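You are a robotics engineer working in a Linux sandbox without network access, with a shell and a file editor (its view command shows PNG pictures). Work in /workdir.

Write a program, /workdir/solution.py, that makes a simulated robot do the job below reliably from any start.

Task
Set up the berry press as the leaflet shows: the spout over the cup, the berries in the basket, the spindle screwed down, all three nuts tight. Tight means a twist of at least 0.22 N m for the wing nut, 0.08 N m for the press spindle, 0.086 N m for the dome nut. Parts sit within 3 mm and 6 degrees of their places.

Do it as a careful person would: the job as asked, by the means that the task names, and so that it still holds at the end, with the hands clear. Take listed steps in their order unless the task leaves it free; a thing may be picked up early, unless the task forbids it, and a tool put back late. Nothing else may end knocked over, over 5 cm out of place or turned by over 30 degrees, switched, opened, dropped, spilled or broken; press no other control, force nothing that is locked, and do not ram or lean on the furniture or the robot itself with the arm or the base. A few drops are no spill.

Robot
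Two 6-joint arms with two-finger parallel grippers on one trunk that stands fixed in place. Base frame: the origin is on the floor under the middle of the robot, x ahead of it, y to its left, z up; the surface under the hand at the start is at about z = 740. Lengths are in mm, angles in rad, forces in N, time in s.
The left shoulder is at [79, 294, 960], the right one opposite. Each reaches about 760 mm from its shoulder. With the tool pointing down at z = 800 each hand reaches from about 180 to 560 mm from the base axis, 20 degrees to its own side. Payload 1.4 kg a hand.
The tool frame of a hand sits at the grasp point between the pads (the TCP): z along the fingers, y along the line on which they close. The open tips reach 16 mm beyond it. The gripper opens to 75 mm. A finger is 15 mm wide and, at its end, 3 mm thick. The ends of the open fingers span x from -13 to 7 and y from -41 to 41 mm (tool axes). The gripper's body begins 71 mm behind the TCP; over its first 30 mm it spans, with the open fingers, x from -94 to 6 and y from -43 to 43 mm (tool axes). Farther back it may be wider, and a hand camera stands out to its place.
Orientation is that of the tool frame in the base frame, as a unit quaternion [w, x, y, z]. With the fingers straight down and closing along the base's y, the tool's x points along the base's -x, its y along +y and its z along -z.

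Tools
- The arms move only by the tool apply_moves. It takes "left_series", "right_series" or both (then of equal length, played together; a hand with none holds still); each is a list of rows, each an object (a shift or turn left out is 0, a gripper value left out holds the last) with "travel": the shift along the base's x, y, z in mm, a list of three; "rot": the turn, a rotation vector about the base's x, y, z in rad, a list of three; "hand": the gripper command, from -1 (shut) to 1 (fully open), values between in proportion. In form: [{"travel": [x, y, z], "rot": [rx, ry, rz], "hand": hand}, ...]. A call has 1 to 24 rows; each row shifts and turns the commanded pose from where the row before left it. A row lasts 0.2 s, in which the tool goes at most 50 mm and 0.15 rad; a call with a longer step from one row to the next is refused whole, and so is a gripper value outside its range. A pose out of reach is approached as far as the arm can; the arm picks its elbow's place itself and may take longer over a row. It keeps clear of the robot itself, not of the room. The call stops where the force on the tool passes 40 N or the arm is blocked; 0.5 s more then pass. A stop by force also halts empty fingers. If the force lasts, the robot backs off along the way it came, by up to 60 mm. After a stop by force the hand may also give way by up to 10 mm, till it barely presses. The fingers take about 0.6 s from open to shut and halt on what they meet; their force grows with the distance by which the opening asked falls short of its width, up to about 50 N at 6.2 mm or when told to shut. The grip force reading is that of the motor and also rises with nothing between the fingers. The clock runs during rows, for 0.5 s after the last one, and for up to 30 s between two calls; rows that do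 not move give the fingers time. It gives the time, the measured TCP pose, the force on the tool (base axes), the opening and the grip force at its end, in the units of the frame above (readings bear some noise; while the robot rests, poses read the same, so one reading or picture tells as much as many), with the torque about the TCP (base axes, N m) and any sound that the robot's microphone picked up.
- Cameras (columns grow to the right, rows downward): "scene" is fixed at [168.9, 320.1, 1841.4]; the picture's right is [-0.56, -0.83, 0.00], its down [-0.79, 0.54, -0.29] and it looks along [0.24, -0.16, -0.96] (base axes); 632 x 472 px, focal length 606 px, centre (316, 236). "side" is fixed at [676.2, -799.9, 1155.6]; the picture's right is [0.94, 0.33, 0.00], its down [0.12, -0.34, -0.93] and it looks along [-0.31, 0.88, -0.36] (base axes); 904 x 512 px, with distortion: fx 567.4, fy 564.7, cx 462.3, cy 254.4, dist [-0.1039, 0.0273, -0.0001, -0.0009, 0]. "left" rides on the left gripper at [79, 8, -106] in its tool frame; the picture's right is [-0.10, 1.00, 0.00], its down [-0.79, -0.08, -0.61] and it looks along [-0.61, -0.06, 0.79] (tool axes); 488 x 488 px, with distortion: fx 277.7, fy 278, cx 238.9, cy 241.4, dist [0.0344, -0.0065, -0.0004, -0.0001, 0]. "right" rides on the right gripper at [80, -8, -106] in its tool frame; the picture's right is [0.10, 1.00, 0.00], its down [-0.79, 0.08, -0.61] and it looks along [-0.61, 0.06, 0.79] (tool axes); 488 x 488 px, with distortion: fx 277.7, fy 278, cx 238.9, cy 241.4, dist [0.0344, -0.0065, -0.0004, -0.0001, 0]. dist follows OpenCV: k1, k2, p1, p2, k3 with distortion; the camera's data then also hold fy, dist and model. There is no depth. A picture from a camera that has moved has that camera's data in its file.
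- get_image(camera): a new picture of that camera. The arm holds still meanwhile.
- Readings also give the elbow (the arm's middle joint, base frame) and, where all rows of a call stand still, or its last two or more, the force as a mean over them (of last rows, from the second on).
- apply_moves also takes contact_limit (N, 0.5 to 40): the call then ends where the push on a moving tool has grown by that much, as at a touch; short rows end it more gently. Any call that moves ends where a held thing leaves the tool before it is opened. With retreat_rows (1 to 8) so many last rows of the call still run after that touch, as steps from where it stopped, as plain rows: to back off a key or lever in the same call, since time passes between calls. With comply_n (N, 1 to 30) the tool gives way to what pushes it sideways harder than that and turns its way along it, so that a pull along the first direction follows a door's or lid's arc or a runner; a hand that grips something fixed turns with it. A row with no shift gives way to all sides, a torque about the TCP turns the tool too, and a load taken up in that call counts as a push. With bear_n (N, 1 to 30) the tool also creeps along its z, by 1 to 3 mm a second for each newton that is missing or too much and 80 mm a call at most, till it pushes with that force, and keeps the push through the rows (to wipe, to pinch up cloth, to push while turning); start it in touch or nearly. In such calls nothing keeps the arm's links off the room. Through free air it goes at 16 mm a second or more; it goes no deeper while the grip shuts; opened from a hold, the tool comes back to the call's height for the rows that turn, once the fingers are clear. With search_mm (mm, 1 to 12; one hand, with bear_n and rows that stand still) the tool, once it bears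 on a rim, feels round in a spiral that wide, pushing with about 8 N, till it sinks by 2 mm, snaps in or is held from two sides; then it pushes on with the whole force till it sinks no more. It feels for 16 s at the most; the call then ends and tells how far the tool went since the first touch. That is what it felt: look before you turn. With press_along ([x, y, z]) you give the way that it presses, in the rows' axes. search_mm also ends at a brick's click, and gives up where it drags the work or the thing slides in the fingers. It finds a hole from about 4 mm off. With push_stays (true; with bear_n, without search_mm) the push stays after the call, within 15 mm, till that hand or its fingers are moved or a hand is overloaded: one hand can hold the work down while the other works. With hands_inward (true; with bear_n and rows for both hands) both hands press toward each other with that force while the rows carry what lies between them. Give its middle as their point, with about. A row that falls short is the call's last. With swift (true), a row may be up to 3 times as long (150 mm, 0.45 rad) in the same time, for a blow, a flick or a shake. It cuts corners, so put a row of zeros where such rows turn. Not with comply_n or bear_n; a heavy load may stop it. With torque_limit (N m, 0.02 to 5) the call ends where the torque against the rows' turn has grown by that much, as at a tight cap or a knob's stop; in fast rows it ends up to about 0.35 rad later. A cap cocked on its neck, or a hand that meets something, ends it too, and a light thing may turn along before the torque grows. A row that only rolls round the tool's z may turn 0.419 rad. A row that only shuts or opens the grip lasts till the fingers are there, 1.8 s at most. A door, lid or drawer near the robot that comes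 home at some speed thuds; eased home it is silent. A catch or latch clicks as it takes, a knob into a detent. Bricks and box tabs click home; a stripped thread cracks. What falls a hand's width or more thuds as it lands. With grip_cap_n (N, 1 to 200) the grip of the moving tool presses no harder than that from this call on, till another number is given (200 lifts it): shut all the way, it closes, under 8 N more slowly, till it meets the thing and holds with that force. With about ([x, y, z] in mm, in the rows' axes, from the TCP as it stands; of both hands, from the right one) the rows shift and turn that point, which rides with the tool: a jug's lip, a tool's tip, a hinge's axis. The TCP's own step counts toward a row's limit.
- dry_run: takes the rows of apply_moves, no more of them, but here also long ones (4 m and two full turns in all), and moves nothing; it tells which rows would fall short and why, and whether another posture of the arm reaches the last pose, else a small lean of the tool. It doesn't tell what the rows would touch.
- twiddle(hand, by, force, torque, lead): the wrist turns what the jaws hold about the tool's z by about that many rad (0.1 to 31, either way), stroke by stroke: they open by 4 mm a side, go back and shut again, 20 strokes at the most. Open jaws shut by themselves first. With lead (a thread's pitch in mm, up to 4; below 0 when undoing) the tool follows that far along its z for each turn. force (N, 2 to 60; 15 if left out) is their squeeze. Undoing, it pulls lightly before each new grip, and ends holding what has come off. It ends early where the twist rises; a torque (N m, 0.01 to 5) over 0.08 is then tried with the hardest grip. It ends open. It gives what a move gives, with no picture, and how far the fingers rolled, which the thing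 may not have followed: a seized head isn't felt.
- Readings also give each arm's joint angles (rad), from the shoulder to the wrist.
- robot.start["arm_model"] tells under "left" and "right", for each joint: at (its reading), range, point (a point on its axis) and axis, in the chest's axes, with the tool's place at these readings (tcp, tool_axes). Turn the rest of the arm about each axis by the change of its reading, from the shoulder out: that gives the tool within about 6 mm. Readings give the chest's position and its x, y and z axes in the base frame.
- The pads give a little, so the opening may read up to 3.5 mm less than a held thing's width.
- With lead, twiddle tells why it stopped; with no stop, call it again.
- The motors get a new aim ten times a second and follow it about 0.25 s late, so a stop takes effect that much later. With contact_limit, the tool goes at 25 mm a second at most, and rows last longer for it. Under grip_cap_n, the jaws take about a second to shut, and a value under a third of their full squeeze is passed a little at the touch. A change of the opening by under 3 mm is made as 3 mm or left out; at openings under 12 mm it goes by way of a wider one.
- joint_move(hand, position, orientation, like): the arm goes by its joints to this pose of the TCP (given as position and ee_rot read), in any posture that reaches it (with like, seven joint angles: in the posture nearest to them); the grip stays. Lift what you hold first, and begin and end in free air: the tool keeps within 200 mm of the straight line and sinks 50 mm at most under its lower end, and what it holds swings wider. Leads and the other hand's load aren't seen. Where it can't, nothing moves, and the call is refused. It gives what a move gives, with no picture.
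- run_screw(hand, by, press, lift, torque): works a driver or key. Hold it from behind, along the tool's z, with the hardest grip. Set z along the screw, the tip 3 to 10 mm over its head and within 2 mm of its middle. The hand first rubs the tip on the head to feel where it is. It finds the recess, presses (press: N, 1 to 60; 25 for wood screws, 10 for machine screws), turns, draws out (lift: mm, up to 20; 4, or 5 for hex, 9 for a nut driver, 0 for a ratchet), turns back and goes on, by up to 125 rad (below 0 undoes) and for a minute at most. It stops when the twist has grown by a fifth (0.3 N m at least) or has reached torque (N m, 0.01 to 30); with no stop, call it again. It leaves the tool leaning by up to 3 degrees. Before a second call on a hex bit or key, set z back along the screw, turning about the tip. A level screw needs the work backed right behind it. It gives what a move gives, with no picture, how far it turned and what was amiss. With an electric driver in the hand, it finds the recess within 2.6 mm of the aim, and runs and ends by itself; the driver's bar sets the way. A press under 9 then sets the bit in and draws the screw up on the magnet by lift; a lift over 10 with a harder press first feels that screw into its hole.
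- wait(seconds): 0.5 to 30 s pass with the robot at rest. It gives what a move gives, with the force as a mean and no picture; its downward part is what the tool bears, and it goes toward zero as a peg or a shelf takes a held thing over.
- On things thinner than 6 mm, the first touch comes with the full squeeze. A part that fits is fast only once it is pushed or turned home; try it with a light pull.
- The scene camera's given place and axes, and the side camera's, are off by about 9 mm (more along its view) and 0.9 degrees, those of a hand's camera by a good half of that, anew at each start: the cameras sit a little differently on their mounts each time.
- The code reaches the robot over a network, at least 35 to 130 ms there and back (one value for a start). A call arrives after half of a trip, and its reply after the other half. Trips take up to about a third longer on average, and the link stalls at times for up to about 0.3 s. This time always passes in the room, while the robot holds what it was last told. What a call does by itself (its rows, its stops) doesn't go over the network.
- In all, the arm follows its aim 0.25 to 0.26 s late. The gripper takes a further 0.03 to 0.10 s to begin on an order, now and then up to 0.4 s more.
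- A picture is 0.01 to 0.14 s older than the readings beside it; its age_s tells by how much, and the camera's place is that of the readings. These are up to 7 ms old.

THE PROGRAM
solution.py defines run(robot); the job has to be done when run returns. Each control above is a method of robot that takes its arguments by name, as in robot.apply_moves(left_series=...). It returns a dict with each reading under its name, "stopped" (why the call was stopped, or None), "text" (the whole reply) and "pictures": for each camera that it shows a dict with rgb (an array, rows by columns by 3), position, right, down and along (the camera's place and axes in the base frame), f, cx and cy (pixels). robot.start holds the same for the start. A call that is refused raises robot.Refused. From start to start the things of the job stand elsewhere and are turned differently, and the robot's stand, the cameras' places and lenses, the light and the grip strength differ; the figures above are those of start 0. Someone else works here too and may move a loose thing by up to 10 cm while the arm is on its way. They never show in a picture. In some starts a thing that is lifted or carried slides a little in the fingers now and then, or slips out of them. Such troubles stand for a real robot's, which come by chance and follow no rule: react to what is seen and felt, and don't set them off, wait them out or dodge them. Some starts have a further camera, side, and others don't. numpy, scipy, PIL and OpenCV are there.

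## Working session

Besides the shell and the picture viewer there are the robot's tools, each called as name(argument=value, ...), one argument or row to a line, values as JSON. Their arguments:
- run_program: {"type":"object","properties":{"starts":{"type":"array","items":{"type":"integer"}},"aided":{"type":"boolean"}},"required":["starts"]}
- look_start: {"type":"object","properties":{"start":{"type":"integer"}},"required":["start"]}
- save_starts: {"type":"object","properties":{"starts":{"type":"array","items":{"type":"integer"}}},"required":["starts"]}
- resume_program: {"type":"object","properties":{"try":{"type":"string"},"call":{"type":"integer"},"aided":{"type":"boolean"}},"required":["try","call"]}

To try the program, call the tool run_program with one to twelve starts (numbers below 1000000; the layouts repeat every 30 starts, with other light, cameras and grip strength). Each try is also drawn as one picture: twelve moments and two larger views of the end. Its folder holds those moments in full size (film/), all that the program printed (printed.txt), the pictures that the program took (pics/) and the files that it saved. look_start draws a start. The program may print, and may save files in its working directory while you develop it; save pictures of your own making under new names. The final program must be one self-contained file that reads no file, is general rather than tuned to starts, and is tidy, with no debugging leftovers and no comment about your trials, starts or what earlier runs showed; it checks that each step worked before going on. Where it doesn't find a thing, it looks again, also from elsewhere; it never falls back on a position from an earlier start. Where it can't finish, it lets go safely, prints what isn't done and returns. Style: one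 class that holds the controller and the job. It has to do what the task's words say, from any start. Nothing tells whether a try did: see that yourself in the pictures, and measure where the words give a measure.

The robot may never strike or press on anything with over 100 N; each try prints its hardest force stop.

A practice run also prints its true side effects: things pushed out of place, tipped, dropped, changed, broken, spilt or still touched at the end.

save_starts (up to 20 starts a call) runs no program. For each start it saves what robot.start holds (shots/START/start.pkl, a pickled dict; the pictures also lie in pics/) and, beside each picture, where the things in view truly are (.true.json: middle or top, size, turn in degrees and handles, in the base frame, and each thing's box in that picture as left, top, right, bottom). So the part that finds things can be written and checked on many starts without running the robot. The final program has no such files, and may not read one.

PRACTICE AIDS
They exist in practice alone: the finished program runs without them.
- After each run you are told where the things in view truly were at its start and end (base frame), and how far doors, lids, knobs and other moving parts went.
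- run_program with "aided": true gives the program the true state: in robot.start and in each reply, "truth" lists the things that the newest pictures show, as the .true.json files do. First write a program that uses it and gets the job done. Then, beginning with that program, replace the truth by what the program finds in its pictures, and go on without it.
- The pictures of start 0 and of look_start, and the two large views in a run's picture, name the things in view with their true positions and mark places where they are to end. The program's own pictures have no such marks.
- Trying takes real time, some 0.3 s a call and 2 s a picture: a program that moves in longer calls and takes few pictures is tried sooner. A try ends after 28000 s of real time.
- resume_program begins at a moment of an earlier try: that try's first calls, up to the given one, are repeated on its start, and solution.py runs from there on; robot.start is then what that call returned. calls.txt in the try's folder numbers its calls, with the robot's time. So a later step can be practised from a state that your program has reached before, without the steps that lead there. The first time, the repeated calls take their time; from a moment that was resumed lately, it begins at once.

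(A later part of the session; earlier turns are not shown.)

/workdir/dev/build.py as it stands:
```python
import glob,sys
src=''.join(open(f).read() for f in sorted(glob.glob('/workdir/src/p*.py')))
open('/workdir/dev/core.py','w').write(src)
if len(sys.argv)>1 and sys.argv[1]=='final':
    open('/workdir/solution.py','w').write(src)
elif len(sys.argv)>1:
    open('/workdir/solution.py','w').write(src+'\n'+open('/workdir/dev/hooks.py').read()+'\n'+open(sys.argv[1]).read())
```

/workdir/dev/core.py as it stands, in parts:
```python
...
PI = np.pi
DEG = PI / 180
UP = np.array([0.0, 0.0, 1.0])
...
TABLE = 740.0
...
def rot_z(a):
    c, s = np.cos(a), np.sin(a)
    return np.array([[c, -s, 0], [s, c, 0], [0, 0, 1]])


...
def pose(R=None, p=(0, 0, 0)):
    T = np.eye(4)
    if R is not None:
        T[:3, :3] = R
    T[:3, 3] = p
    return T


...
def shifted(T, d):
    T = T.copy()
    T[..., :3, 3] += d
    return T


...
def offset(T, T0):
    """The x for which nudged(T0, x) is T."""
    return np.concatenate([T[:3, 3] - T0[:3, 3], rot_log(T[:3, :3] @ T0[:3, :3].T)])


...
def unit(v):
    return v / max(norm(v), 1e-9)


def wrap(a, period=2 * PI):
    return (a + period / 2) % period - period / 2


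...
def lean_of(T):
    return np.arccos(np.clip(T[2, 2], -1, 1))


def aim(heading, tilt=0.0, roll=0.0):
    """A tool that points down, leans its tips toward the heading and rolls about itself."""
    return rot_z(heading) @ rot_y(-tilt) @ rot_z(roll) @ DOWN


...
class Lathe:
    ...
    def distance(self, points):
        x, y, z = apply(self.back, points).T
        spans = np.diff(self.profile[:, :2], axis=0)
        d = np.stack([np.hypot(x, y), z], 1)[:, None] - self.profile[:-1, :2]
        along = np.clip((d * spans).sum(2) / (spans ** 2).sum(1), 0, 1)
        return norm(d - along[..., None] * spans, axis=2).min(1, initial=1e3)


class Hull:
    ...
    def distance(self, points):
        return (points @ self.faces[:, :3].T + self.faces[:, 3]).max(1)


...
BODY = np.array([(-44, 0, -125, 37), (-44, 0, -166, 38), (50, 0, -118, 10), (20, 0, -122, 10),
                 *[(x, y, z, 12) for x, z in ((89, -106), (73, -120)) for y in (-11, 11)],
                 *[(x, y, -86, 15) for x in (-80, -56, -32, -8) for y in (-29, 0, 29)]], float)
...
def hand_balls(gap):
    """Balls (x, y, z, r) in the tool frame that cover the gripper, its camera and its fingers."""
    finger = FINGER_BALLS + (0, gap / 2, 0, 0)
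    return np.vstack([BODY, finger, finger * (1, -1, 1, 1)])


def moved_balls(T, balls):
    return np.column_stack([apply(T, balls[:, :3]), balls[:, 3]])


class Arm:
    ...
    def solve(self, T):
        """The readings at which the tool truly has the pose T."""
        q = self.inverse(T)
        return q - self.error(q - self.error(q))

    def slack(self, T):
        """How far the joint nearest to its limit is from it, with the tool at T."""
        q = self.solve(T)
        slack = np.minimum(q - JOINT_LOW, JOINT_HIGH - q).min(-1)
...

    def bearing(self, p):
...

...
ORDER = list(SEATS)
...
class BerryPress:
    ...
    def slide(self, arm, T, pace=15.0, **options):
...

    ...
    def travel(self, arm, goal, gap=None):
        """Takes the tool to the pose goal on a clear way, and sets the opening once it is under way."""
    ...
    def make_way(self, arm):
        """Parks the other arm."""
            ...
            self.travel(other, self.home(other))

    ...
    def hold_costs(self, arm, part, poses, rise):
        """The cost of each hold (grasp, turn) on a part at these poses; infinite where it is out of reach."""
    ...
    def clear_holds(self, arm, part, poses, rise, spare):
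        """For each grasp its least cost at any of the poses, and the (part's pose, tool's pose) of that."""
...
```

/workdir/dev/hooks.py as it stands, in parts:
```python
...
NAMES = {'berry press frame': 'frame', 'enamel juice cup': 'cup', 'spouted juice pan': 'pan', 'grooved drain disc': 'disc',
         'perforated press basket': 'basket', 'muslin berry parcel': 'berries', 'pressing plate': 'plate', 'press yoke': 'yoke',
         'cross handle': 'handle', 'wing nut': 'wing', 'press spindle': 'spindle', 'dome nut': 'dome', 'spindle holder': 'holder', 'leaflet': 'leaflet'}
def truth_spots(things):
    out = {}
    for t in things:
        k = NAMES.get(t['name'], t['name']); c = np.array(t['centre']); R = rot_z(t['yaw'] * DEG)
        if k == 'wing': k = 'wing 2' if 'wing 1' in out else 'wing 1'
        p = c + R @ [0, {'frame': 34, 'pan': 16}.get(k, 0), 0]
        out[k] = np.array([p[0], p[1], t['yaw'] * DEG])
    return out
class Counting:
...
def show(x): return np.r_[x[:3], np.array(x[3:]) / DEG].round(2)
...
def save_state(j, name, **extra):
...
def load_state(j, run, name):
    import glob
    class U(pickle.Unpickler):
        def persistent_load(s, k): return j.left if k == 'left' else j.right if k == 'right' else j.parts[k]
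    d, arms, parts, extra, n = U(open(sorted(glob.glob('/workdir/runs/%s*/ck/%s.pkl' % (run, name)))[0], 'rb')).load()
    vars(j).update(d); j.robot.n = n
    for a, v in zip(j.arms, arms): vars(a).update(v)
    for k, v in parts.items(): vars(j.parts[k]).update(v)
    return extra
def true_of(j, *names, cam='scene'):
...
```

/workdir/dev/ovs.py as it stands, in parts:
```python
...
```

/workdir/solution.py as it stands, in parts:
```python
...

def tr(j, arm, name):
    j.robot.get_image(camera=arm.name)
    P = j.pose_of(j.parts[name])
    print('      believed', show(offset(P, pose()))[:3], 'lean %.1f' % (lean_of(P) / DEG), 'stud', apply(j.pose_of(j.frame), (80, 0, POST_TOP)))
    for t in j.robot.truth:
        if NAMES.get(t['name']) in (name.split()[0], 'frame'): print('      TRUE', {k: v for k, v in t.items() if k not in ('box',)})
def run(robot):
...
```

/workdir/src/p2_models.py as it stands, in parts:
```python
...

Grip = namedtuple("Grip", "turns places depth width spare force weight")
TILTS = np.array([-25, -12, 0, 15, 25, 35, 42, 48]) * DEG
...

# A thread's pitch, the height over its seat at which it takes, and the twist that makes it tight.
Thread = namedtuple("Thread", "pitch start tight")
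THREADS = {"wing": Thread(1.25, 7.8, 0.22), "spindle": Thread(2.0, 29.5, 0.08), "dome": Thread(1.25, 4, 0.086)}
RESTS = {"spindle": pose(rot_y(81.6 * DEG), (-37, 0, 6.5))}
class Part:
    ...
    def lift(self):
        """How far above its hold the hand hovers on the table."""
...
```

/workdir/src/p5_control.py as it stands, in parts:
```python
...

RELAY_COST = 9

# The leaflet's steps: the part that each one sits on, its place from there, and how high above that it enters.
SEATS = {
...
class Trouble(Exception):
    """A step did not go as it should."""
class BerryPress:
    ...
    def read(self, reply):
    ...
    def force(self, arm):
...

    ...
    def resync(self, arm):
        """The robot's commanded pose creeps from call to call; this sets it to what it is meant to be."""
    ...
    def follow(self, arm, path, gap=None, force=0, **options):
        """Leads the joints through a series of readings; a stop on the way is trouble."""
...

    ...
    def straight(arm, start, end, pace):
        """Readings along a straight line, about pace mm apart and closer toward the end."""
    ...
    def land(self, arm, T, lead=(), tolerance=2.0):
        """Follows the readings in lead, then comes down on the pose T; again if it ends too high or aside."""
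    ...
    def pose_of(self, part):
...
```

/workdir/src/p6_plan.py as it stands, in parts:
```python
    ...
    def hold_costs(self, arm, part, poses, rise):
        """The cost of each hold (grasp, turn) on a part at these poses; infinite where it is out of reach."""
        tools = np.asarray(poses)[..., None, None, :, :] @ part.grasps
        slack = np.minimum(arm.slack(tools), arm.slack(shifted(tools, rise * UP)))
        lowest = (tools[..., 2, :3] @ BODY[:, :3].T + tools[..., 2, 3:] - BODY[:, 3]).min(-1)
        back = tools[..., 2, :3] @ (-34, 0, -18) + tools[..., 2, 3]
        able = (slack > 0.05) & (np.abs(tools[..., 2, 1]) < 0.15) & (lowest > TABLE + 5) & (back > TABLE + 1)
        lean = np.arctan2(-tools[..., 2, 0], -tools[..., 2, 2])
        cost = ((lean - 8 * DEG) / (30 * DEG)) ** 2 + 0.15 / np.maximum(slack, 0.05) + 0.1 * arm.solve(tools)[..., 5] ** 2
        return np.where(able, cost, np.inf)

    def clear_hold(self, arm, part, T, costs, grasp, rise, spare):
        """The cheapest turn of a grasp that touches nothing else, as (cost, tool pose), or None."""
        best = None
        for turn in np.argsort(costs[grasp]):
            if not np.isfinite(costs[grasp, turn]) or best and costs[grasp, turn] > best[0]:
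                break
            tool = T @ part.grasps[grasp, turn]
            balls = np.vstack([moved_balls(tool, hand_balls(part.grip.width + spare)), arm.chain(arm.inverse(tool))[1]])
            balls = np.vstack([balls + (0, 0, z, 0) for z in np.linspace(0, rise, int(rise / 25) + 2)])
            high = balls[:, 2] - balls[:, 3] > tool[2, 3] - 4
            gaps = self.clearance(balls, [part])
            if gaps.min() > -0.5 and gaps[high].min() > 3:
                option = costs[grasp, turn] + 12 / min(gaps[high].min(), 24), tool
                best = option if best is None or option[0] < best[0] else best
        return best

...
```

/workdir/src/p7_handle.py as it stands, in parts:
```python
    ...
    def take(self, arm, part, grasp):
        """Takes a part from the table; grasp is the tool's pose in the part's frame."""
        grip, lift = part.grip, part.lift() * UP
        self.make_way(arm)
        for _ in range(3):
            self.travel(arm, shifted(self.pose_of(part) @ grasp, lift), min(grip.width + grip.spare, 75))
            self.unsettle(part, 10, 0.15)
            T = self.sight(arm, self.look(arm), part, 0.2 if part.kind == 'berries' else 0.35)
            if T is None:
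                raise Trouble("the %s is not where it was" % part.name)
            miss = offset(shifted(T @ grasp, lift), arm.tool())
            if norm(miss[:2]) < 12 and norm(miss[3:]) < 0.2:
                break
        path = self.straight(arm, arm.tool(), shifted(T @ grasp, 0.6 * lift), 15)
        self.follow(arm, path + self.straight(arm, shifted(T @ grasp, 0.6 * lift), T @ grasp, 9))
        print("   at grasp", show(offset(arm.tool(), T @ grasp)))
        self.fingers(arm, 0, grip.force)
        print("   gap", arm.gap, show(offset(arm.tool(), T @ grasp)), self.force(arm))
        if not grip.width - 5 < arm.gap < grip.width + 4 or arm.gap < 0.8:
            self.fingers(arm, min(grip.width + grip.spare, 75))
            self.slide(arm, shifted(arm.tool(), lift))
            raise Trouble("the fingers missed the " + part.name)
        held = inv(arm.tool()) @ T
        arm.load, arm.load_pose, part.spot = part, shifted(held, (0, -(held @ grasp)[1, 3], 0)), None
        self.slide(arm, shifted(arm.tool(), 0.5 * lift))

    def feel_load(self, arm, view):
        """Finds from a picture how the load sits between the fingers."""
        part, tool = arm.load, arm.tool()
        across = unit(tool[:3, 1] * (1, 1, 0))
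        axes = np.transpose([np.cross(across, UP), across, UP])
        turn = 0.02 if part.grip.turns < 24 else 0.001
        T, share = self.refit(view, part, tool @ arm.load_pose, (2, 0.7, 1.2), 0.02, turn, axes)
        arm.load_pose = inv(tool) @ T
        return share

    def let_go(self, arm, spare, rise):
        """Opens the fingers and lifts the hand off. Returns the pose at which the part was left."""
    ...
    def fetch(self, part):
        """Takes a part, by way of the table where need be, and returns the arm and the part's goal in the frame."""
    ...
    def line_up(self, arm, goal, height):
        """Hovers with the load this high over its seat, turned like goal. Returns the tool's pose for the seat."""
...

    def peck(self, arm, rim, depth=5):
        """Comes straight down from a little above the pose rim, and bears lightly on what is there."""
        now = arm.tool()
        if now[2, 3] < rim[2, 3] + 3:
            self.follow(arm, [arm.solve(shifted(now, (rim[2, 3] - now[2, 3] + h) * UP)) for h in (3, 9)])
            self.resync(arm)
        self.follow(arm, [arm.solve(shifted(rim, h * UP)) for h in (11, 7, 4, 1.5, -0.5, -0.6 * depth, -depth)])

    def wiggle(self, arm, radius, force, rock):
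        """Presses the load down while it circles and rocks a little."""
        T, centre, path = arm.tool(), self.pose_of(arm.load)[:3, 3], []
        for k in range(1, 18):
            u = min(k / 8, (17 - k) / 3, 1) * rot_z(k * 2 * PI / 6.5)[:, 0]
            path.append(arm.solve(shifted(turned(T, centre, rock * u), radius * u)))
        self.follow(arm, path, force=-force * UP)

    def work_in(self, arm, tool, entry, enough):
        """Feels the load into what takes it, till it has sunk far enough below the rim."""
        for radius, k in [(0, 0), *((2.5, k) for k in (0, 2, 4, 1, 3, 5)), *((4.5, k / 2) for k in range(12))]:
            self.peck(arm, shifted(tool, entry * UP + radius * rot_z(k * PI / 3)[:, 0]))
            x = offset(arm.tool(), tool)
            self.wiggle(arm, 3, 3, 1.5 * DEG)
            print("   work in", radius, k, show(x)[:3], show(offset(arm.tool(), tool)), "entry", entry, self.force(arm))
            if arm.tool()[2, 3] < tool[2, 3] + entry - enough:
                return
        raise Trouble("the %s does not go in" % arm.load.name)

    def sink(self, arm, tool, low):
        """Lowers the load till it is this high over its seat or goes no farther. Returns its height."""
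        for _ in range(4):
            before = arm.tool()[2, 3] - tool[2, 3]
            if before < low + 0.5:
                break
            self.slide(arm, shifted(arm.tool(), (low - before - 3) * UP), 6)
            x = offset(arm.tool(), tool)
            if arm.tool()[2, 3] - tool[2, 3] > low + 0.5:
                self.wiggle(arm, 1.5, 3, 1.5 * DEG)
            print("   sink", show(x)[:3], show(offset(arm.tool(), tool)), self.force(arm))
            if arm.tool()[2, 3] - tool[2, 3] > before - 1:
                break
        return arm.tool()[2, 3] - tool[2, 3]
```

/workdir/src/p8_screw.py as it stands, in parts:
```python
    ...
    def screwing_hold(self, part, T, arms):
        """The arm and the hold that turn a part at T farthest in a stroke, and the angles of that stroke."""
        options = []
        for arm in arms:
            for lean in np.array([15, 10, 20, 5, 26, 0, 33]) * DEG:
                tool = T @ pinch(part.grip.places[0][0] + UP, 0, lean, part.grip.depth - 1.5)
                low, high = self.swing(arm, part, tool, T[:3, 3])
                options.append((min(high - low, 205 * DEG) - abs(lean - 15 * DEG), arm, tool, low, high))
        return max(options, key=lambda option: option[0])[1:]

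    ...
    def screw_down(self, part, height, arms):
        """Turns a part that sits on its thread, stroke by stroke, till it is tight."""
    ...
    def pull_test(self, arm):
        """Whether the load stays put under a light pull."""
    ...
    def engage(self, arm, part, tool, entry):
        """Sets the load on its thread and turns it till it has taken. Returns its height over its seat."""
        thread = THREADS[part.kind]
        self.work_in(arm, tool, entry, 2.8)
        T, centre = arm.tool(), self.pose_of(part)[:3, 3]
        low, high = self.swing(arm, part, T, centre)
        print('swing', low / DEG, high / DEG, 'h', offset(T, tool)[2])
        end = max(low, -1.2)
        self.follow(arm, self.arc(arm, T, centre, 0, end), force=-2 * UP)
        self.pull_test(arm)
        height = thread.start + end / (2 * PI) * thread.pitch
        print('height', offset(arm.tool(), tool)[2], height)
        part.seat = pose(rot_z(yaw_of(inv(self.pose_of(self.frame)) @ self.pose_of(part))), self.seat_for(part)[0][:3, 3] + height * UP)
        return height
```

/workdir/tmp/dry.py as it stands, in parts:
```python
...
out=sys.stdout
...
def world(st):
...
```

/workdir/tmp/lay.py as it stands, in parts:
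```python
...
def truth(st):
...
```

View /workdir/tmp/a.jpg

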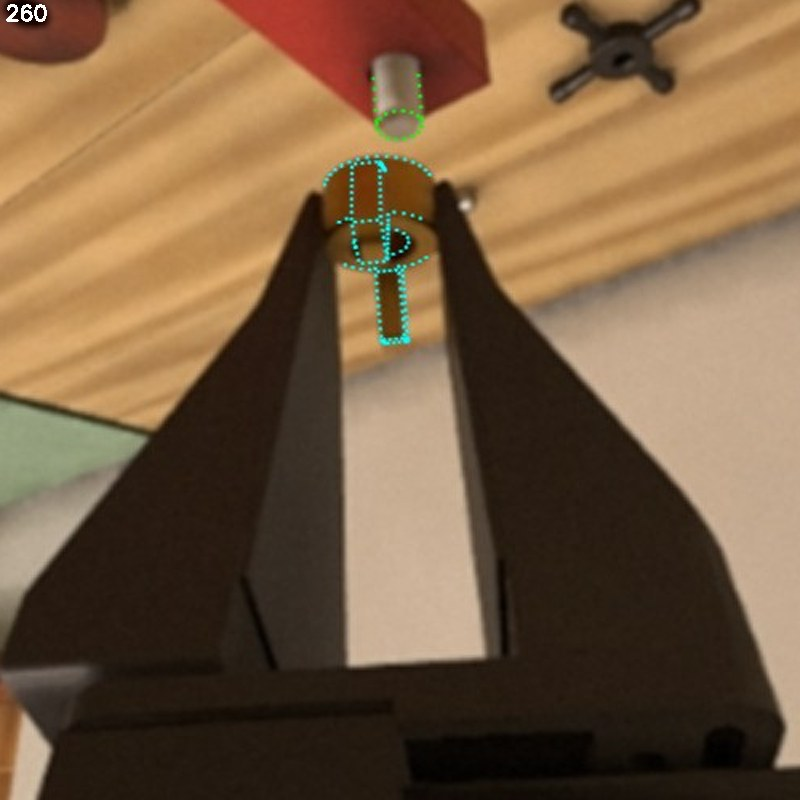

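```bash
cd /workdir
python3 - <<'EOF'
p='/workdir/src/p2_models.py'; s=open(p).read()
a=s.index('Grip = namedtuple'); b=s.index("# A thread's pitch")
s=s[:a]+'''Grip = namedtuple("Grip", "turns places depth grounded width spare force weight")
TILTS = np.array([-25, -12, 0, 15, 25, 35, 42, 48]) * DEG
RIM = [(48.5 * rot_z(a)[:, 0] + 14 * UP, a + side) for a in np.arange(-3, 16) * 15 * DEG for side in (PI / 2, -PI / 2)]

# How each part is held: how many turns leave it alike, the points and headings of the pads, how far the
# tips reach below these, whether they then touch down, its width, the spare opening, the squeeze, its weight.
GRIPS = {
    "cup": Grip(24, [(22 * UP, 0)], 13, False, 44, 20, 25, 0.5),
    "pan": Grip(1, RIM, 7.5, False, 3, 22, 200, 2.1),
    "disc": Grip(24, [(5.5 * UP, 0)], 5.5, True, 53, 20, 200, 0.2),
    "basket": Grip(24, [(50 * UP, 0)], 13, False, 60, 15, 25, 1.5),
    "berries": Grip(24, [(29 * UP, 0)], 6, False, 46, 24, 5, 0.4),
    "plate": Grip(24, [(21 * UP, 0)], 11.5, True, 20, 18, 200, 0.7),
    "yoke": Grip(2, [((x, 0, 9), 0) for x in (0, -30, 30, -60, 60, -84, 84)], 9, True, 24, 22, 200, 4.6),
    "wing": Grip(2, [(5.5 * UP, 0)], 5.5, True, 18.4, 22, 200, 0.2),
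    "spindle": Grip(24, [(50 * UP, 0)], 12, True, 26, 22, 200, 1.0),
    "handle": Grip(4, [(5.5 * UP, PI / 4)], 5.5, True, 27.8, 18, 200, 0.5),
    "dome": Grip(24, [(6 * UP, 0)], 6, True, 19, 22, 200, 0.2),
}

'''+s[b:]
open(p,'w').write(s)

p='/workdir/src/p6_plan.py'; s=open(p).read()
s=s.replace("if gaps.min() > -0.5 and gaps[high].min() > 3:","if gaps.min() > -1.5 and gaps[high].min() > 3:")
s=s.replace("(back > TABLE + 1)","(back > TABLE - 0.5)")
open(p,'w').write(s)

p='/workdir/src/p7_handle.py'; s=open(p).read()
old=s[s.index("        path = self.straight(arm, arm.tool(), shifted(T @ grasp, 0.6 * lift), 15)"):s.index('        print("   at grasp"')]
s=s.replace(old,'''        ray = unit(T[:3, 3] - (arm.tool() @ arm.mount)[:3, 3])
        lead = self.straight(arm, arm.tool(), shifted(T @ grasp, 0.6 * lift), 15)
        lead += [arm.solve(shifted(T @ grasp, h * UP)) for h in np.arange(0.6 * lift[2] - 8, 14, -8)]
        if grip.grounded:
            balls = moved_balls(T @ grasp, hand_balls(grip.width))
            floor = TABLE + 9.5 * (part.kind == "plate")
            self.peck(arm, T @ grasp, 8, lead)
            error = self.depth_error(ray, arm.tool()[2, 3] - (T @ grasp)[2, 3])
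            T = shifted(T, error)
            print("   touch", error, (balls[:, 2] - balls[:, 3]).min() - floor)
            if norm(offset(arm.tool(), T @ grasp)[:2]) > 2:
                self.peck(arm, T @ grasp)
        else:
            self.land(arm, T @ grasp, lead, 2.5)
''')
s=s.replace("(2, 0.7, 1.2), 0.02, turn, axes)","(2, 0.7, 0.6 if part.grip.grounded else 1.2), 0.02, turn, axes)")
old=s[s.index("    def peck("):s.index("    def wiggle(")]
s=s.replace(old,'''    def peck(self, arm, rim, depth=5, lead=()):
        """Comes straight down from a little above the pose rim, and bears lightly on what is there."""
        now = arm.tool()
        if now[2, 3] < rim[2, 3] + 6:
            self.follow(arm, [arm.solve(shifted(now, (rim[2, 3] - now[2, 3] + h) * UP)) for h in (3, 9)])
            self.resync(arm)
        self.follow(arm, [*lead, *(arm.solve(shifted(rim, h * UP)) for h in (11, 7, 4, 1.5, -0.5, -0.6 * depth, -depth))])

    @staticmethod
    def depth_error(ray, height, doubt=0.7):
        """A picture leaves depth in doubt: how far off a thing seen along ray is, if it was felt this much higher."""
        height = np.clip(height, -7, 7)
        return np.append(ray[:2] * ray[2] * height / (ray[2] ** 2 + (doubt / 3) ** 2), height)

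''')
old=s[s.index("    def work_in("):s.index("    def sink(")]
s=s.replace(old,'''    def work_in(self, arm, tool, entry):
        """Feels for the rim, then feels the load into what takes it. Returns the tool's pose for the seat."""
        ray = unit(self.pose_of(arm.load)[:3, 3] - (arm.tool() @ arm.mount)[:3, 3])
        ahead = unit(ray * (1, 1, 0))
        aside = np.cross(UP, ahead)
        self.peck(arm, shifted(tool, entry * UP + 5.5 * aside), 8)
        error = self.depth_error(ray, arm.tool()[2, 3] - tool[2, 3] - entry, 0.7 if arm.load.grip.width < 30 else 2)
        print("   rim", error)
        tool = shifted(tool, error)
        for a, b in SEARCH:
            self.peck(arm, shifted(tool, entry * UP + a * ahead + b * aside))
            x = offset(arm.tool(), tool)
            self.wiggle(arm, 3, 3, 1.5 * DEG)
            print("   work in", a, b, show(x)[:3], show(offset(arm.tool(), tool)), "entry", entry, self.force(arm))
            if arm.tool()[2, 3] < tool[2, 3] + entry - min(0.4 * entry, 2.4):
                return tool
        raise Trouble("the %s does not go in" % arm.load.name)

''')
open(p,'w').write(s)
p='/workdir/src/p5_control.py'; s=open(p).read()
s=s.replace("RELAY_COST = 9\n","RELAY_COST = 9\nSEARCH = [(0, 0), (2.5, 0), (-2.5, 0), (0, 2.2), (0, -2.2), (0, 0), (2.5, 2.2), (-2.5, -2.2), (2.5, -2.2), (-2.5, 2.2), (5, 0), (-5, 0)]\n")
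open(p,'w').write(s)
p='/workdir/src/p8_screw.py'; s=open(p).read()
s=s.replace("        self.work_in(arm, tool, entry, 2.8)\n","        tool = self.work_in(arm, tool, entry)\n")
s=s.replace("        self.pull_test(arm)\n","        if not self.pull_test(arm):\n            raise Trouble('the %s has not taken' % part.name)\n")
s=s.replace("part.grip.places[0][0] + UP, 0, lean, part.grip.depth - 1.5)","np.array([0, 0, thread.grip]), 0, lean, 3)")
s=s.replace("        options = []\n        for arm in arms:","        options, thread = [], THREADS[part.kind]\n        for arm in arms:")
open(p,'w').write(s)
p='/workdir/src/p2_models.py'; s=open(p).read()
s=s.replace('''Thread = namedtuple("Thread", "pitch start tight")
THREADS = {"wing": Thread(1.25, 7.8, 0.22), "spindle": Thread(2.0, 29.5, 0.08), "dome": Thread(1.25, 4, 0.086)}''','''Thread = namedtuple("Thread", "pitch start tight grip")
THREADS = {"wing": Thread(1.25, 7.8, 0.22, 7), "spindle": Thread(2.0, 29.5, 0.08, 50), "dome": Thread(1.25, 4, 0.086, 6)}''')
open(p,'w').write(s)
p='/workdir/dev/hooks.py'; s=open(p).read()
s=s.replace("for k, v in parts.items(): vars(j.parts[k]).update(v)","for k, v in parts.items(): vars(j.parts[k]).update({a: b for a, b in v.items() if a != 'grip'})")
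s+='''
def tr(j, arm, name):
    j.robot.get_image(camera=arm.name)
    P = j.pose_of(j.parts[name])
    print('      believed', P[:3, 3], 'lean %.1f' % (lean_of(P) / DEG), [(t['centre'], t['yaw'], t['tilt'], t['foot_top_z']) for t in j.robot.truth if NAMES.get(t['name']) == name.split()[0]])
'''
open(p,'w').write(s)
EOF
cat > dev/t_b.py <<'EOF'
def run(robot):
    robot = Counting(robot); j = BerryPress(robot); e = load_state(j, '025_start3', 'wing 1_done')
    part = j.parts['wing 2']
    arm, goal, entry = j.fetch(part); tool = j.line_up(arm, goal, entry + 11); tr(j, arm, 'wing 2')
    h = j.engage(arm, part, tool, entry); tr(j, arm, 'wing 2'); j.let_go(arm, 30, 30)
    j.screw_down(part, h, j.arms); true_of(j, 'wing', cam=arm.name)
    save_state(j, 'wing 2_done')
    part = j.parts['spindle']
    arm, goal, entry = j.fetch(part); tool = j.line_up(arm, goal, entry + 11)
    save_state(j, 'spindle', goal=goal, entry=entry, tool=tool, arm=arm); tr(j, arm, 'spindle')
EOF
python3 dev/build.py dev/t_b.py
```

```text
(no output)
```

resume_program(
  try="025_start3",
  call=251,
  aided=true,
)

```text
start 3: the program crashed; ended at 842 s after 155 calls; force stops 0; side effects: none; picture: runs/030_start3/film.png
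truly, at the start (base frame, mm): berry press frame middle [349.0, 38.0, 830.0], turned -3.0 degrees; enamel juice cup middle [533.0, 85.0, 757.0], turned -149.0 degrees; spouted juice pan middle [486.0, 301.0, 750.0], turned -91.0 degrees; grooved drain disc middle [346.0, 197.0, 745.0], turned 151.0 degrees; perforated press basket middle [282.0, 436.0, 774.0], turned -135.0 degrees; muslin berry parcel middle [468.0, 419.0, 761.0], turned -73.0 degrees; pressing plate middle [450.0, -276.0, 756.0], turned 24.0 degrees; press yoke middle [547.0, -153.0, 750.0], turned 107.0 degrees; cross handle middle [637.0, 37.0, 745.0], turned 99.0 degrees; wing nut middle [590.0, -360.0, 750.0], turned 31.0 degrees; wing nut middle [252.0, -229.0, 750.0], turned -120.0 degrees; press spindle middle [680.0, -113.0, 751.0], turned 18.0 degrees; dome nut middle [378.0, -286.0, 750.0], turned 36.0 degrees; spindle holder middle [445.0, -110.0, 753.0], turned -90.0 degrees; leaflet middle [723.0, 338.0, 873.0], turned -89.0 degrees
truly, at the end (base frame, mm): berry press frame middle [349.0, 38.0, 830.0], turned -3.0 degrees; enamel juice cup middle [345.0, -19.0, 769.0], turned 148.0 degrees; spouted juice pan middle [349.0, 57.0, 802.0], turned -3.0 degrees; perforated press basket middle [348.0, 73.0, 830.0], turned 176.0 degrees; pressing plate middle [348.0, 72.0, 864.0], turned 71.0 degrees; press yoke middle [351.0, 72.0, 902.0], turned -3.0 degrees; cross handle middle [637.0, 37.0, 745.0], turned 99.0 degrees; wing nut middle [271.0, 77.0, 918.0], turned 40.0 degrees; wing nut middle [430.0, 68.0, 918.0], turned -49.0 degrees; press spindle middle [680.0, -113.0, 751.0], turned 18.0 degrees; dome nut middle [378.0, -286.0, 750.0], turned 36.0 degrees
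Traceback (most recent call last):
  File "solution.py", line 1434, in run
    arm, goal, entry = j.fetch(part); tool = j.line_up(arm, goal, entry + 11)
                       ~~~~~~~^^^^^^
  File "solution.py", line 1141, in fetch
    raise Trouble("the %s could not be brought to the frame" % part.name)
<run_path>.Trouble: the spindle could not be brought to the frame
```

```bash
cd /workdir && grep -v "^      step" runs/030_start3/out.txt | cut -c1-180 | awk 'NR<16 || NR>50'
```

```text
PLAN wing 2 left last lean 25 [ 0.58  0.38  1.56  0.75  1.61 -0.01] 0
   see 0254 wing 2 share 0.65 chi 1.2 [-7.77 -5.48  0.85 -0.13  0.01  0.82]
   touch [2.47 3.45 4.6 ] 1.2679644020143996
   at grasp [-2.1   3.68  0.37  0.95  0.37 -0.1 ]
   gap 16.8 [-2.89  3.37  1.08  0.87  0.45 -0.2 ] [-0.9  4.  -0.3]
   see 0262 frame share 0.73 chi 6.4 [ 2.04  2.27 -0.33  0.04 -0.04  0.35]
   see 0262 wing 2 share 0.62 chi 0.0 [-1.14  0.48 -0.27 -0.04 -0.26 -0.08]
   line up [3.64 2.37 1.74 0.01 0.18 0.52]
   see 0264 frame share 0.76 chi 3.8 [ 0.96  1.77 -0.63  0.02  0.06  0.26]
   see 0264 wing 2 share 0.60 chi 0.0 [ 0.11 -0.08 -0.09 -0.23 -0.17 -0.16]
   line up [-0.1   0.36  0.57  0.18  0.29  0.13]
      believed [429.68  69.64 930.39] lean 0.3 [([271.0, 77.0, 918.0], 39.0, 0, [908.0, 929.0]), ([430.0, 68.0, 942.0], -34.0, 0, [931.0, 952.0])]
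   rim [ 0.03 -0.02 -0.03]
   work in 0 0 [-0.19 -2.16  7.08] [-0.28 -1.85  6.61  0.28 -0.26  0.09] entry 12.4 [-1.7  2.   3.5]
swing -90.22917969578829 94.77082030421171 h 6.611563977759602
   land [-0.53 -0.13 -0.11]
   regrip 15.8 659.8
   stroke -22 -22 0.06 None 740.0 0.254945417931026
   land [-0.21 -0.24  3.54]
   land [ 0.55  0.49 -1.77]
   regrip 15.5 676.7
   stroke -21 -22 0.07 None 740.0 0.4554614144608422
   land [-0.79 -1.53  3.89]
   land [ 0.65  0.39 -2.6 ]
   land [-0.03  0.17  0.22]
   regrip 15.5 694.7
   stroke -21 -22 0.12 None 740.0 0.2798961717309112
   land [ 0.22 -0.84  5.59]
   land [ 0.97 -0.21 -2.5 ]
   land [-0.23 -0.33 -0.81]
   regrip 15.5 713.0
   stroke -21 -22 0.05 None 740.0 0.9148725084102125
   land [ 0.74 -1.63  4.96]
   land [-0.04  0.57 -0.15]
   regrip 15.5 730.0
   !! call 357 apply_moves stopped: stopped in row 18 (left hand): the torque grew by the amount asked; the commanded pose is now the measured one
   stroke 38 -22 -0.15 stopped in row 18 (left hand): the torque grew by the amount asked; th 740.0 0.18539194016273086
   TRUE {'name': 'wing nut', 'centre': [271.0, 77.0, 918.0], 'yaw': 40.0, 'tilt': 0, 'foot_top_z': [908.0, 929.0]}
   TRUE {'name': 'wing nut', 'centre': [430.0, 68.0, 918.0], 'yaw': -49.0, 'tilt': 0, 'foot_top_z': [908.0, 929.0]}
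CHECKPOINT wing 2_done call 366 t 743.8
PLAN spindle right [ 350.  -217.   746.5] lean 46 [ 0.12  0.52  2.31  0.17  0.77 -1.32] 743.8
   see 0370 spindle share 0.15 chi 5.0 [16.73  0.15  2.8   0.13 -0.5  -3.5 ]
the spindle is not where it was
   MOVED spindle [ 680.   -113.      0.31]
PLAN spindle right [ 320.  -217.   746.5] lean 46 [ 0.14  0.45  2.45  0.09  0.77 -1.3 ] 766.2
   see 0378 spindle share 0.14 chi 5.2 [20.18  3.28  2.21  0.1  -0.4  -2.53]
the spindle is not where it was
   MOVED spindle [ 680.   -113.      0.31]
PLAN spindle right [ 320.  -217.   746.5] lean 46 [ 0.14  0.45  2.45  0.09  0.77 -1.3 ] 785.4
   see 0385 spindle share 0.14 chi 5.7 [20.75  3.98  2.26  0.11 -0.42 -3.82]
the spindle is not where it was
   MOVED spindle [ 680.   -113.      0.31]
PLAN spindle right [ 320.  -217.   746.5] lean 46 [ 0.14  0.45  2.45  0.09  0.77 -1.3 ] 804.7
   see 0393 spindle share 0.15 chi 6.7 [21.05  4.69  2.78  0.13 -0.51 -4.67]
the spindle is not where it was
   MOVED spindle [ 680.   -113.      0.31]
PLAN spindle right [ 320.  -217.   746.5] lean 46 [ 0.14  0.45  2.45  0.09  0.77 -1.3 ] 823.4
   see 0402 spindle share 0.15 chi 7.2 [22.82  3.88  2.42  0.11 -0.45 -5.79]
the spindle is not where it was
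   MOVED spindle [ 680.   -113.      0.31]
```

```bash
cd /workdir && python3 dev/ovs.py 030 370 crop=100,700,200,800 sc=1.3 cols=1; grep -A6 -i "spindle" shots/3/pics/*scene*.true.json | head -5; python3 -c "
import sys; sys.path.insert(0,'tmp'); from lay import truth
for s in (0,1,2,3,4,5): print([t for t in truth(s) if t['name']=='press spindle'])"
```

```text
{"time_s": 0.0, "things": [{"name": "berry press frame", "centre": [349.0, 38.0, 830.0], "size": [210.0, 188.0, 181.0], "yaw": -3.0, "tilt": 0, "foot_top_z": [740.0, 921.0], "box": [290, 213, 388, 325]}, {"name": "enamel juice cup", "centre": [533.0, 85.0, 757.0], "size": [48.0, 46.0, 34.0], "yaw": -149.0, "tilt": 0, "foot_top_z": [740.0, 774.0], "box": [286, 181, 308, 205]}, {"name": "spouted juice pan", "centre": [486.0, 301.0, 750.0], "size": [100.0, 132.0, 20.0], "yaw": -91.0, "tilt": 0, "foot_top_z": [740.0, 760.0], "box": [182, 211, 230, 272]}, {"name": "grooved drain disc", "centre": [346.0, 197.0, 745.0], "size": [53.0, 53.0, 10.0], "yaw": 151.0, "tilt": 0, "foot_top_z": [740.0, 750.0], "box": [258, 277, 283, 303]}, {"name": "perforated press basket", "centre": [282.0, 436.0, 774.0], "size": [60.0, 60.0, 68.0], "yaw": -135.0, "tilt": 0, "foot_top_z": [740.0, 808.0], "box": [144, 336, 183, 368]}, {"name": "muslin berry parcel", "centre": [468.0, 419.0, 761.0], "size": [48.0, 47.0, 42.0], "yaw": -73.0, "tilt": 0, "foot_top_z": [740.0, 782.0], "box": [141, 252, 167, 274]}, {"name": "pressing plate", "centre": [450.0, -276.0, 756.0], "size": [53.0, 53.0, 32.0], "yaw": 24.0, "tilt": 0, "foot_top_z": [740.0, 772.0], "box": [450, 175, 473, 198]}, {"name": "press yoke", "centre": [547.0, -153.0, 750.0], "size": [188.0, 24.0, 21.0], "yaw": 107.0, "tilt": 0, "foot_top_z": [740.0, 761.0], "box": [359, 135, 433, 189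]}, {"name": "cross handle", "centre": [637.0, 37.0, 745.0], "size": [78.0, 78.0, 11.0], "yaw": 99.0, "tilt": 0, "foot_top_z": [740.0, 751.0], "box": [289, 133, 321, 163]}, {"name": "wing nut", "centre": [590.0, -360.0, 750.0], "size": [40.0, 18.0, 21.0], "yaw": 31.0, "tilt": 0, "foot_top_z": [740.0, 761.0], "box": [469, 114, 484, 127]}, {"name": "wing nut", "centre": [252.0, -229.0, 750.0], "size": [40.0, 18.0, 21.0], "yaw": -120.0, "tilt": 0, "foot_top_z": [740.0, 761.0], "box": [465, 272, 484, 281]}, {"name": "press spindle", "centre": [680.0, -113.0, 751.0], "size": [26.0, 26.0, 74.0], "yaw": 18.0, "tilt": 82, "foot_top_z": [731.0, 772.0], "box": [346, 106, 378, 119]}, {"name": "dome nut", "centre": [378.0, -286.0, 750.0], "size": [19.0, 19.0, 20.0], "yaw": 36.0, "tilt": 0, "foot_top_z": [740.0, 759.0], "box": [473, 210, 483, 220]}, {"name": "spindle holder", "centre": [445.0, -110.0, 753.0], "size": [56.0, 56.0, 26.0], "yaw": -90.0, "tilt": 0, "foot_top_z": [740.0, 766.0], "box": [380, 194, 407, 221]}, {"name": "leaflet", "centre": [723.0, 338.0, 873.0], "size": [420.0, 193.0, 265.0], "yaw": -89.0, "tilt": 0, "foot_top_z": [740.0, 1005.0], "box": [4, 34, 268, 215]}]}
[{'name': 'press spindle', 'centre': [555.0, -243.0, 751.0], 'size': [26.0, 26.0, 74.0], 'yaw': -57.0, 'tilt': 82, 'foot_top_z': [731.0, 772.0], 'box': [502, 374, 549, 411]}]
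[{'name': 'press spindle', 'centre': [630.0, 503.0, 751.0], 'size': [26.0, 26.0, 74.0], 'yaw': 114.0, 'tilt': 82, 'foot_top_z': [731.0, 772.0], 'box': [592, 255, 632, 270]}]
[{'name': 'press spindle', 'centre': [304.0, -206.0, 751.0], 'size': [26.0, 26.0, 74.0], 'yaw': -58.0, 'tilt': 82, 'foot_top_z': [731.0, 772.0], 'box': [444, 329, 488, 345]}]
[{'name': 'press spindle', 'centre': [680.0, -113.0, 751.0], 'size': [26.0, 26.0, 74.0], 'yaw': 18.0, 'tilt': 82, 'foot_top_z': [731.0, 772.0], 'box': [646, 333, 672, 358]}]
[{'name': 'press spindle', 'centre': [486.0, -234.0, 751.0], 'size': [26.0, 26.0, 74.0], 'yaw': -112.0, 'tilt': 82, 'foot_top_z': [731.0, 772.0], 'box': [557, 344, 617, 372]}]
[{'name': 'press spindle', 'centre': [208.0, -16.0, 751.0], 'size': [26.0, 26.0, 74.0], 'yaw': 133.0, 'tilt': 82, 'foot_top_z': [731.0, 772.0]}]
```

View /workdir/tmp/a.jpg

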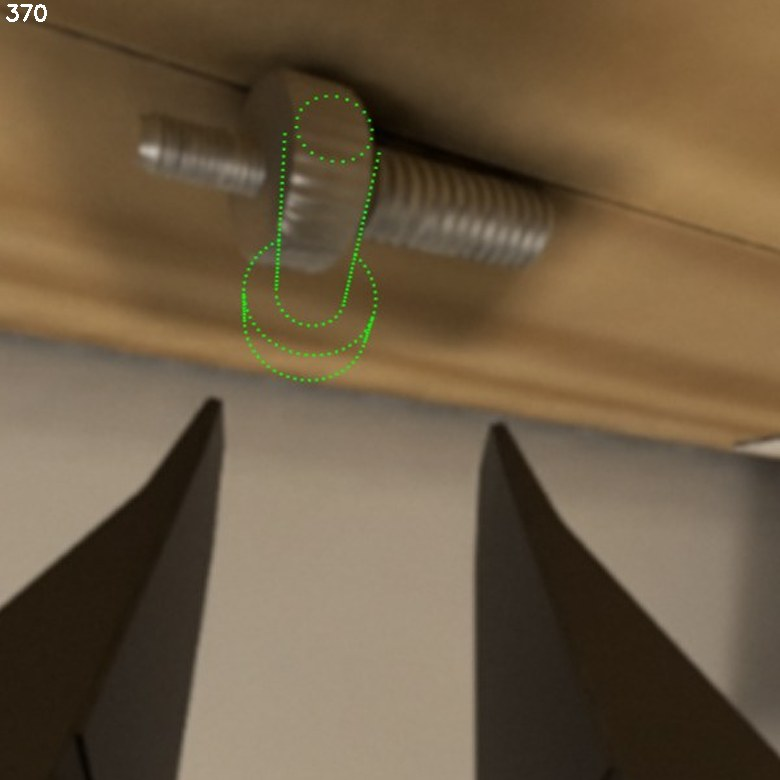

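```bash
cd /workdir && python3 - <<'EOF'
p='/workdir/dev/hooks.py'; s=open(p).read()
s=s.replace("out[k] = np.array([p[0], p[1], t['yaw'] * DEG])","out[k] = np.array([p[0], p[1], (t['yaw'] + 90 * (k == 'spindle')) * DEG])")
open(p,'w').write(s)
EOF
python3 dev/build.py; cat > tmp/far.py <<'EOF'
exec(open('/workdir/tmp/dry.py').read())
for st in range(30):
    j=world(st); out=[]
    for n in ORDER:
        p=j.parts[n]
        if p.spot is None: out.append(n+' unseen'); continue
        best=min(j.clear_holds(a,p,[j.pose_of(p)],p.lift(),p.grip.spare)[0].min() for a in j.arms)
        if not np.isfinite(best):
            free=min(j.hold_costs(a,p,[j.pose_of(p)],p.lift()).min() for a in j.arms)
            out.append('%s %s d=%s rel=%s'%(n,'BLOCKED' if np.isfinite(free) else 'FAR',[int(a.distance(p.spot)) for a in j.arms],[int(wrap(p.spot[2]-a.bearing(p.spot))/DEG) for a in j.arms]))
    print(st,out)
EOF
python3 tmp/far.py
```

```text
0 []
1 ['wing 1 FAR d=[729, 981] rel=[30, -7]', 'spindle BLOCKED d=[605, 984] rel=[-175, 149]']
2 []
3 ['spindle FAR d=[744, 647] rel=[141, 91]']
4 ['wing 2 BLOCKED d=[449, 363] rel=[52, -41]']
5 ['spindle BLOCKED d=[348, 320] rel=[-72, 160]']
6 []
7 ['spindle FAR d=[745, 698] rel=[170, 121]']
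8 ['spindle FAR d=[673, 707] rel=[85, 34]']
9 ['plate FAR d=[748, 699] rel=[-70, -119]']
10 []
11 ['yoke FAR d=[774, 671] rel=[-4, -53]']
12 []
13 []
14 []
15 ['yoke FAR d=[732, 704] rel=[-79, -129]']
16 []
17 []
18 ['spindle FAR d=[627, 698] rel=[-86, -139]']
19 []
20 ['yoke FAR d=[863, 661] rel=[-66, -110]', 'spindle FAR d=[653, 615] rel=[169, 113]']
21 ['wing 1 FAR d=[741, 641] rel=[112, 61]', 'spindle FAR d=[595, 733] rel=[-89, -142]']
22 []
23 ['spindle FAR d=[665, 656] rel=[103, 49]']
24 ['yoke FAR d=[884, 625] rel=[160, 117]']
25 ['spindle BLOCKED d=[226, 447] rel=[-30, -153]']
26 []
27 []
28 []
29 ['yoke FAR d=[849, 620] rel=[127, 82]', 'spindle FAR d=[694, 781] rel=[-120, -168]']
```

```bash
cd /workdir && cat > dev/t_env.py <<'EOF'
def run(robot):
    robot = Counting(robot); j = BerryPress(robot); e = load_state(j, '030_start3', 'wing 2_done')
    arm = j.right; j.make_way(arm)
    for lean, x, y in ((40, 600, -400), (48, 620, -400), (55, 640, -400), (62, 660, -400), (70, 670, -400), (-20, 330, -420), (-35, 300, -420), (-45, 270, -420)):
        T = pose(aim(-0.15, lean * DEG), (x, y, 840))
        if arm.slack(T) < 0: print('no', lean); continue
        j.travel(arm, T, 40); j.resync(arm)
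        b = moved_balls(T, hand_balls(40)); low = (b[:, 2] - b[:, 3]); k = low.argmin()
        for extra in (0, 10, 20, 30):
            j.follow(arm, j.straight(arm, arm.tool(), shifted(T, (740 - low.min() - extra) * UP), 5))
            b = moved_balls(arm.tool(), hand_balls(40)); h = b[:, 2] - b[:, 3] - 740
            print(lean, extra, 'body %.1f' % h[:len(BODY)].min(), BODY[h[:len(BODY)].argmin()], 'fingers %.1f' % h[len(BODY):].min(), show(offset(arm.tool(), T))[3:], j.force(arm), j.reply['right_moment'])
        j.slide(arm, T)
EOF
python3 dev/build.py dev/t_env.py
```

```text
(no output)
```

resume_program(
  try="030_start3",
  call=366,
  aided=true,
)

```text
start 3: the program crashed; ended at 800 s after 31 calls; force stops 0; side effects: none; picture: runs/031_start3/film.png
truly, at the start (base frame, mm): berry press frame middle [349.0, 38.0, 830.0], turned -3.0 degrees; enamel juice cup middle [533.0, 85.0, 757.0], turned -149.0 degrees; spouted juice pan middle [486.0, 301.0, 750.0], turned -91.0 degrees; grooved drain disc middle [346.0, 197.0, 745.0], turned 151.0 degrees; perforated press basket middle [282.0, 436.0, 774.0], turned -135.0 degrees; muslin berry parcel middle [468.0, 419.0, 761.0], turned -73.0 degrees; pressing plate middle [450.0, -276.0, 756.0], turned 24.0 degrees; press yoke middle [547.0, -153.0, 750.0], turned 107.0 degrees; cross handle middle [637.0, 37.0, 745.0], turned 99.0 degrees; wing nut middle [590.0, -360.0, 750.0], turned 31.0 degrees; wing nut middle [252.0, -229.0, 750.0], turned -120.0 degrees; press spindle middle [680.0, -113.0, 751.0], turned 18.0 degrees; dome nut middle [378.0, -286.0, 750.0], turned 36.0 degrees; spindle holder middle [445.0, -110.0, 753.0], turned -90.0 degrees; leaflet middle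 [723.0, 338.0, 873.0], turned -89.0 degrees
truly, at the end (base frame, mm): berry press frame middle [349.0, 38.0, 830.0], turned -3.0 degrees; enamel juice cup middle [345.0, -19.0, 769.0], turned 148.0 degrees; spouted juice pan middle [349.0, 57.0, 802.0], turned -3.0 degrees; perforated press basket middle [348.0, 73.0, 830.0], turned 176.0 degrees; pressing plate middle [348.0, 72.0, 864.0], turned 71.0 degrees; press yoke middle [351.0, 72.0, 902.0], turned -3.0 degrees; cross handle middle [637.0, 37.0, 745.0], turned 99.0 degrees; wing nut middle [271.0, 77.0, 918.0], turned 40.0 degrees; wing nut middle [430.0, 68.0, 918.0], turned -49.0 degrees; press spindle middle [680.0, -113.0, 751.0], turned 18.0 degrees; dome nut middle [378.0, -286.0, 750.0], turned 36.0 degrees; spindle holder middle [445.0, -110.0, 753.0], turned -90.0 degrees
Traceback (most recent call last):
  File "solution.py", line 1435, in run
    j.follow(arm, j.straight(arm, arm.tool(), shifted(T, (740 - low.min() - extra) * UP), 5))
    ~~~~~~~~^^^^^^^^^^^^^^^^^^^^^^^^^^^^^^^^^^^^^^^^^^^^^^^^^^^^^^^^^^^^^^^^^^^^^^^^^^^^^^^^^
  File "solution.py", line 712, in follow
    raise Trouble("the %s arm was stopped: %s" % (arm.name, stopped))
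<run_path>.Trouble: the right arm was stopped: stopped in row 5 (right hand): the arm was blocked (hand on something outside); the commanded pose is now the measured one
```

```bash
cd /workdir && cat runs/031_start3/out.txt | cut -c1-200
```

```text
40 0 body 27.8 [  89.  -11. -106.   12.] fingers 0.3 [0.11 0.06 0.17] [-1.7  0.   2.4] [0.0, 0.04, -0.03]
40 10 body 27.2 [  89.  -11. -106.   12.] fingers -0.3 [0.04 0.07 0.02] [-9.7  1.2  7. ] [-0.14, 0.03, -0.11]
40 20 body 26.5 [  89.  -11. -106.   12.] fingers -1.0 [0.14 0.06 0.06] [-12.7   3.1  12. ] [-0.2, 0.09, -0.16]
40 30 body 26.6 [  89.  -11. -106.   12.] fingers -1.8 [ 0.11  0.43 -0.08] [-18.5   4.1  18.3] [-0.29, 0.11, -0.26]
48 0 body 8.2 [  89.   11. -106.   12.] fingers 0.5 [-0.09  0.18  0.08] [-1.6  0.6  2.6] [-0.04, 0.08, -0.05]
48 10 body 7.0 [  89.   11. -106.   12.] fingers 0.1 [-0.03 -0.13 -0.15] [-7.8  2.3  7.1] [-0.14, 0.13, -0.12]
48 20 body 4.7 [  89.   11. -106.   12.] fingers -0.7 [-0.23 -0.73 -0.11] [-9.1  2.1 10.2] [-0.13, 0.17, -0.17]
48 30 body 2.6 [  89.   11. -106.   12.] fingers -1.6 [-0.55 -1.21 -0.37] [-13.2   2.3  15. ] [-0.24, 0.21, -0.25]
55 0 body -0.0 [  89.  -11. -106.   12.] fingers 8.4 [0.18 0.78 0.05] [-0.6  0.5  1. ] [-0.03, 0.06, 0.01]
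55 10 body -8.6 [  89.  -11. -106.   12.] fingers 0.9 [0.15 0.36 0.04] [-3.2  0.9  2.5] [0.03, 0.03, 0.02]
55 20 body -11.7 [  89.   11. -106.   12.] fingers 0.4 [-0.15 -0.64 -0.1 ] [-4.1  1.   4.3] [0.0, 0.07, -0.01]
55 30 body -12.4 [  89.   11. -106.   12.] fingers -0.5 [-0.14 -0.53 -0.1 ] [-9.8  1.5 12.4] [0.16, 1.31, 0.02]
62 0 body -0.6 [  89.  -11. -106.   12.] fingers 27.3 [0.15 0.1  0.11] [-2.   0.7  1.1] [0.04, 0.06, -0.01]
62 10 body -8.9 [  89.   11. -106.   12.] fingers 19.0 [-0.03  0.13 -0.26] [-2.2  0.7  1.6] [0.02, 0.05, 0.04]
62 20 body -9.6 [  89.  -11. -106.   12.] fingers 19.0 [-0.01 -0.13 -0.11] [-8.5  0.9  7.5] [0.18, 1.17, 0.0]
   !! call 397 apply_moves stopped: stopped in row 5 (right hand): the arm was blocked (hand on something outside); the commanded pose is now the measured one
```

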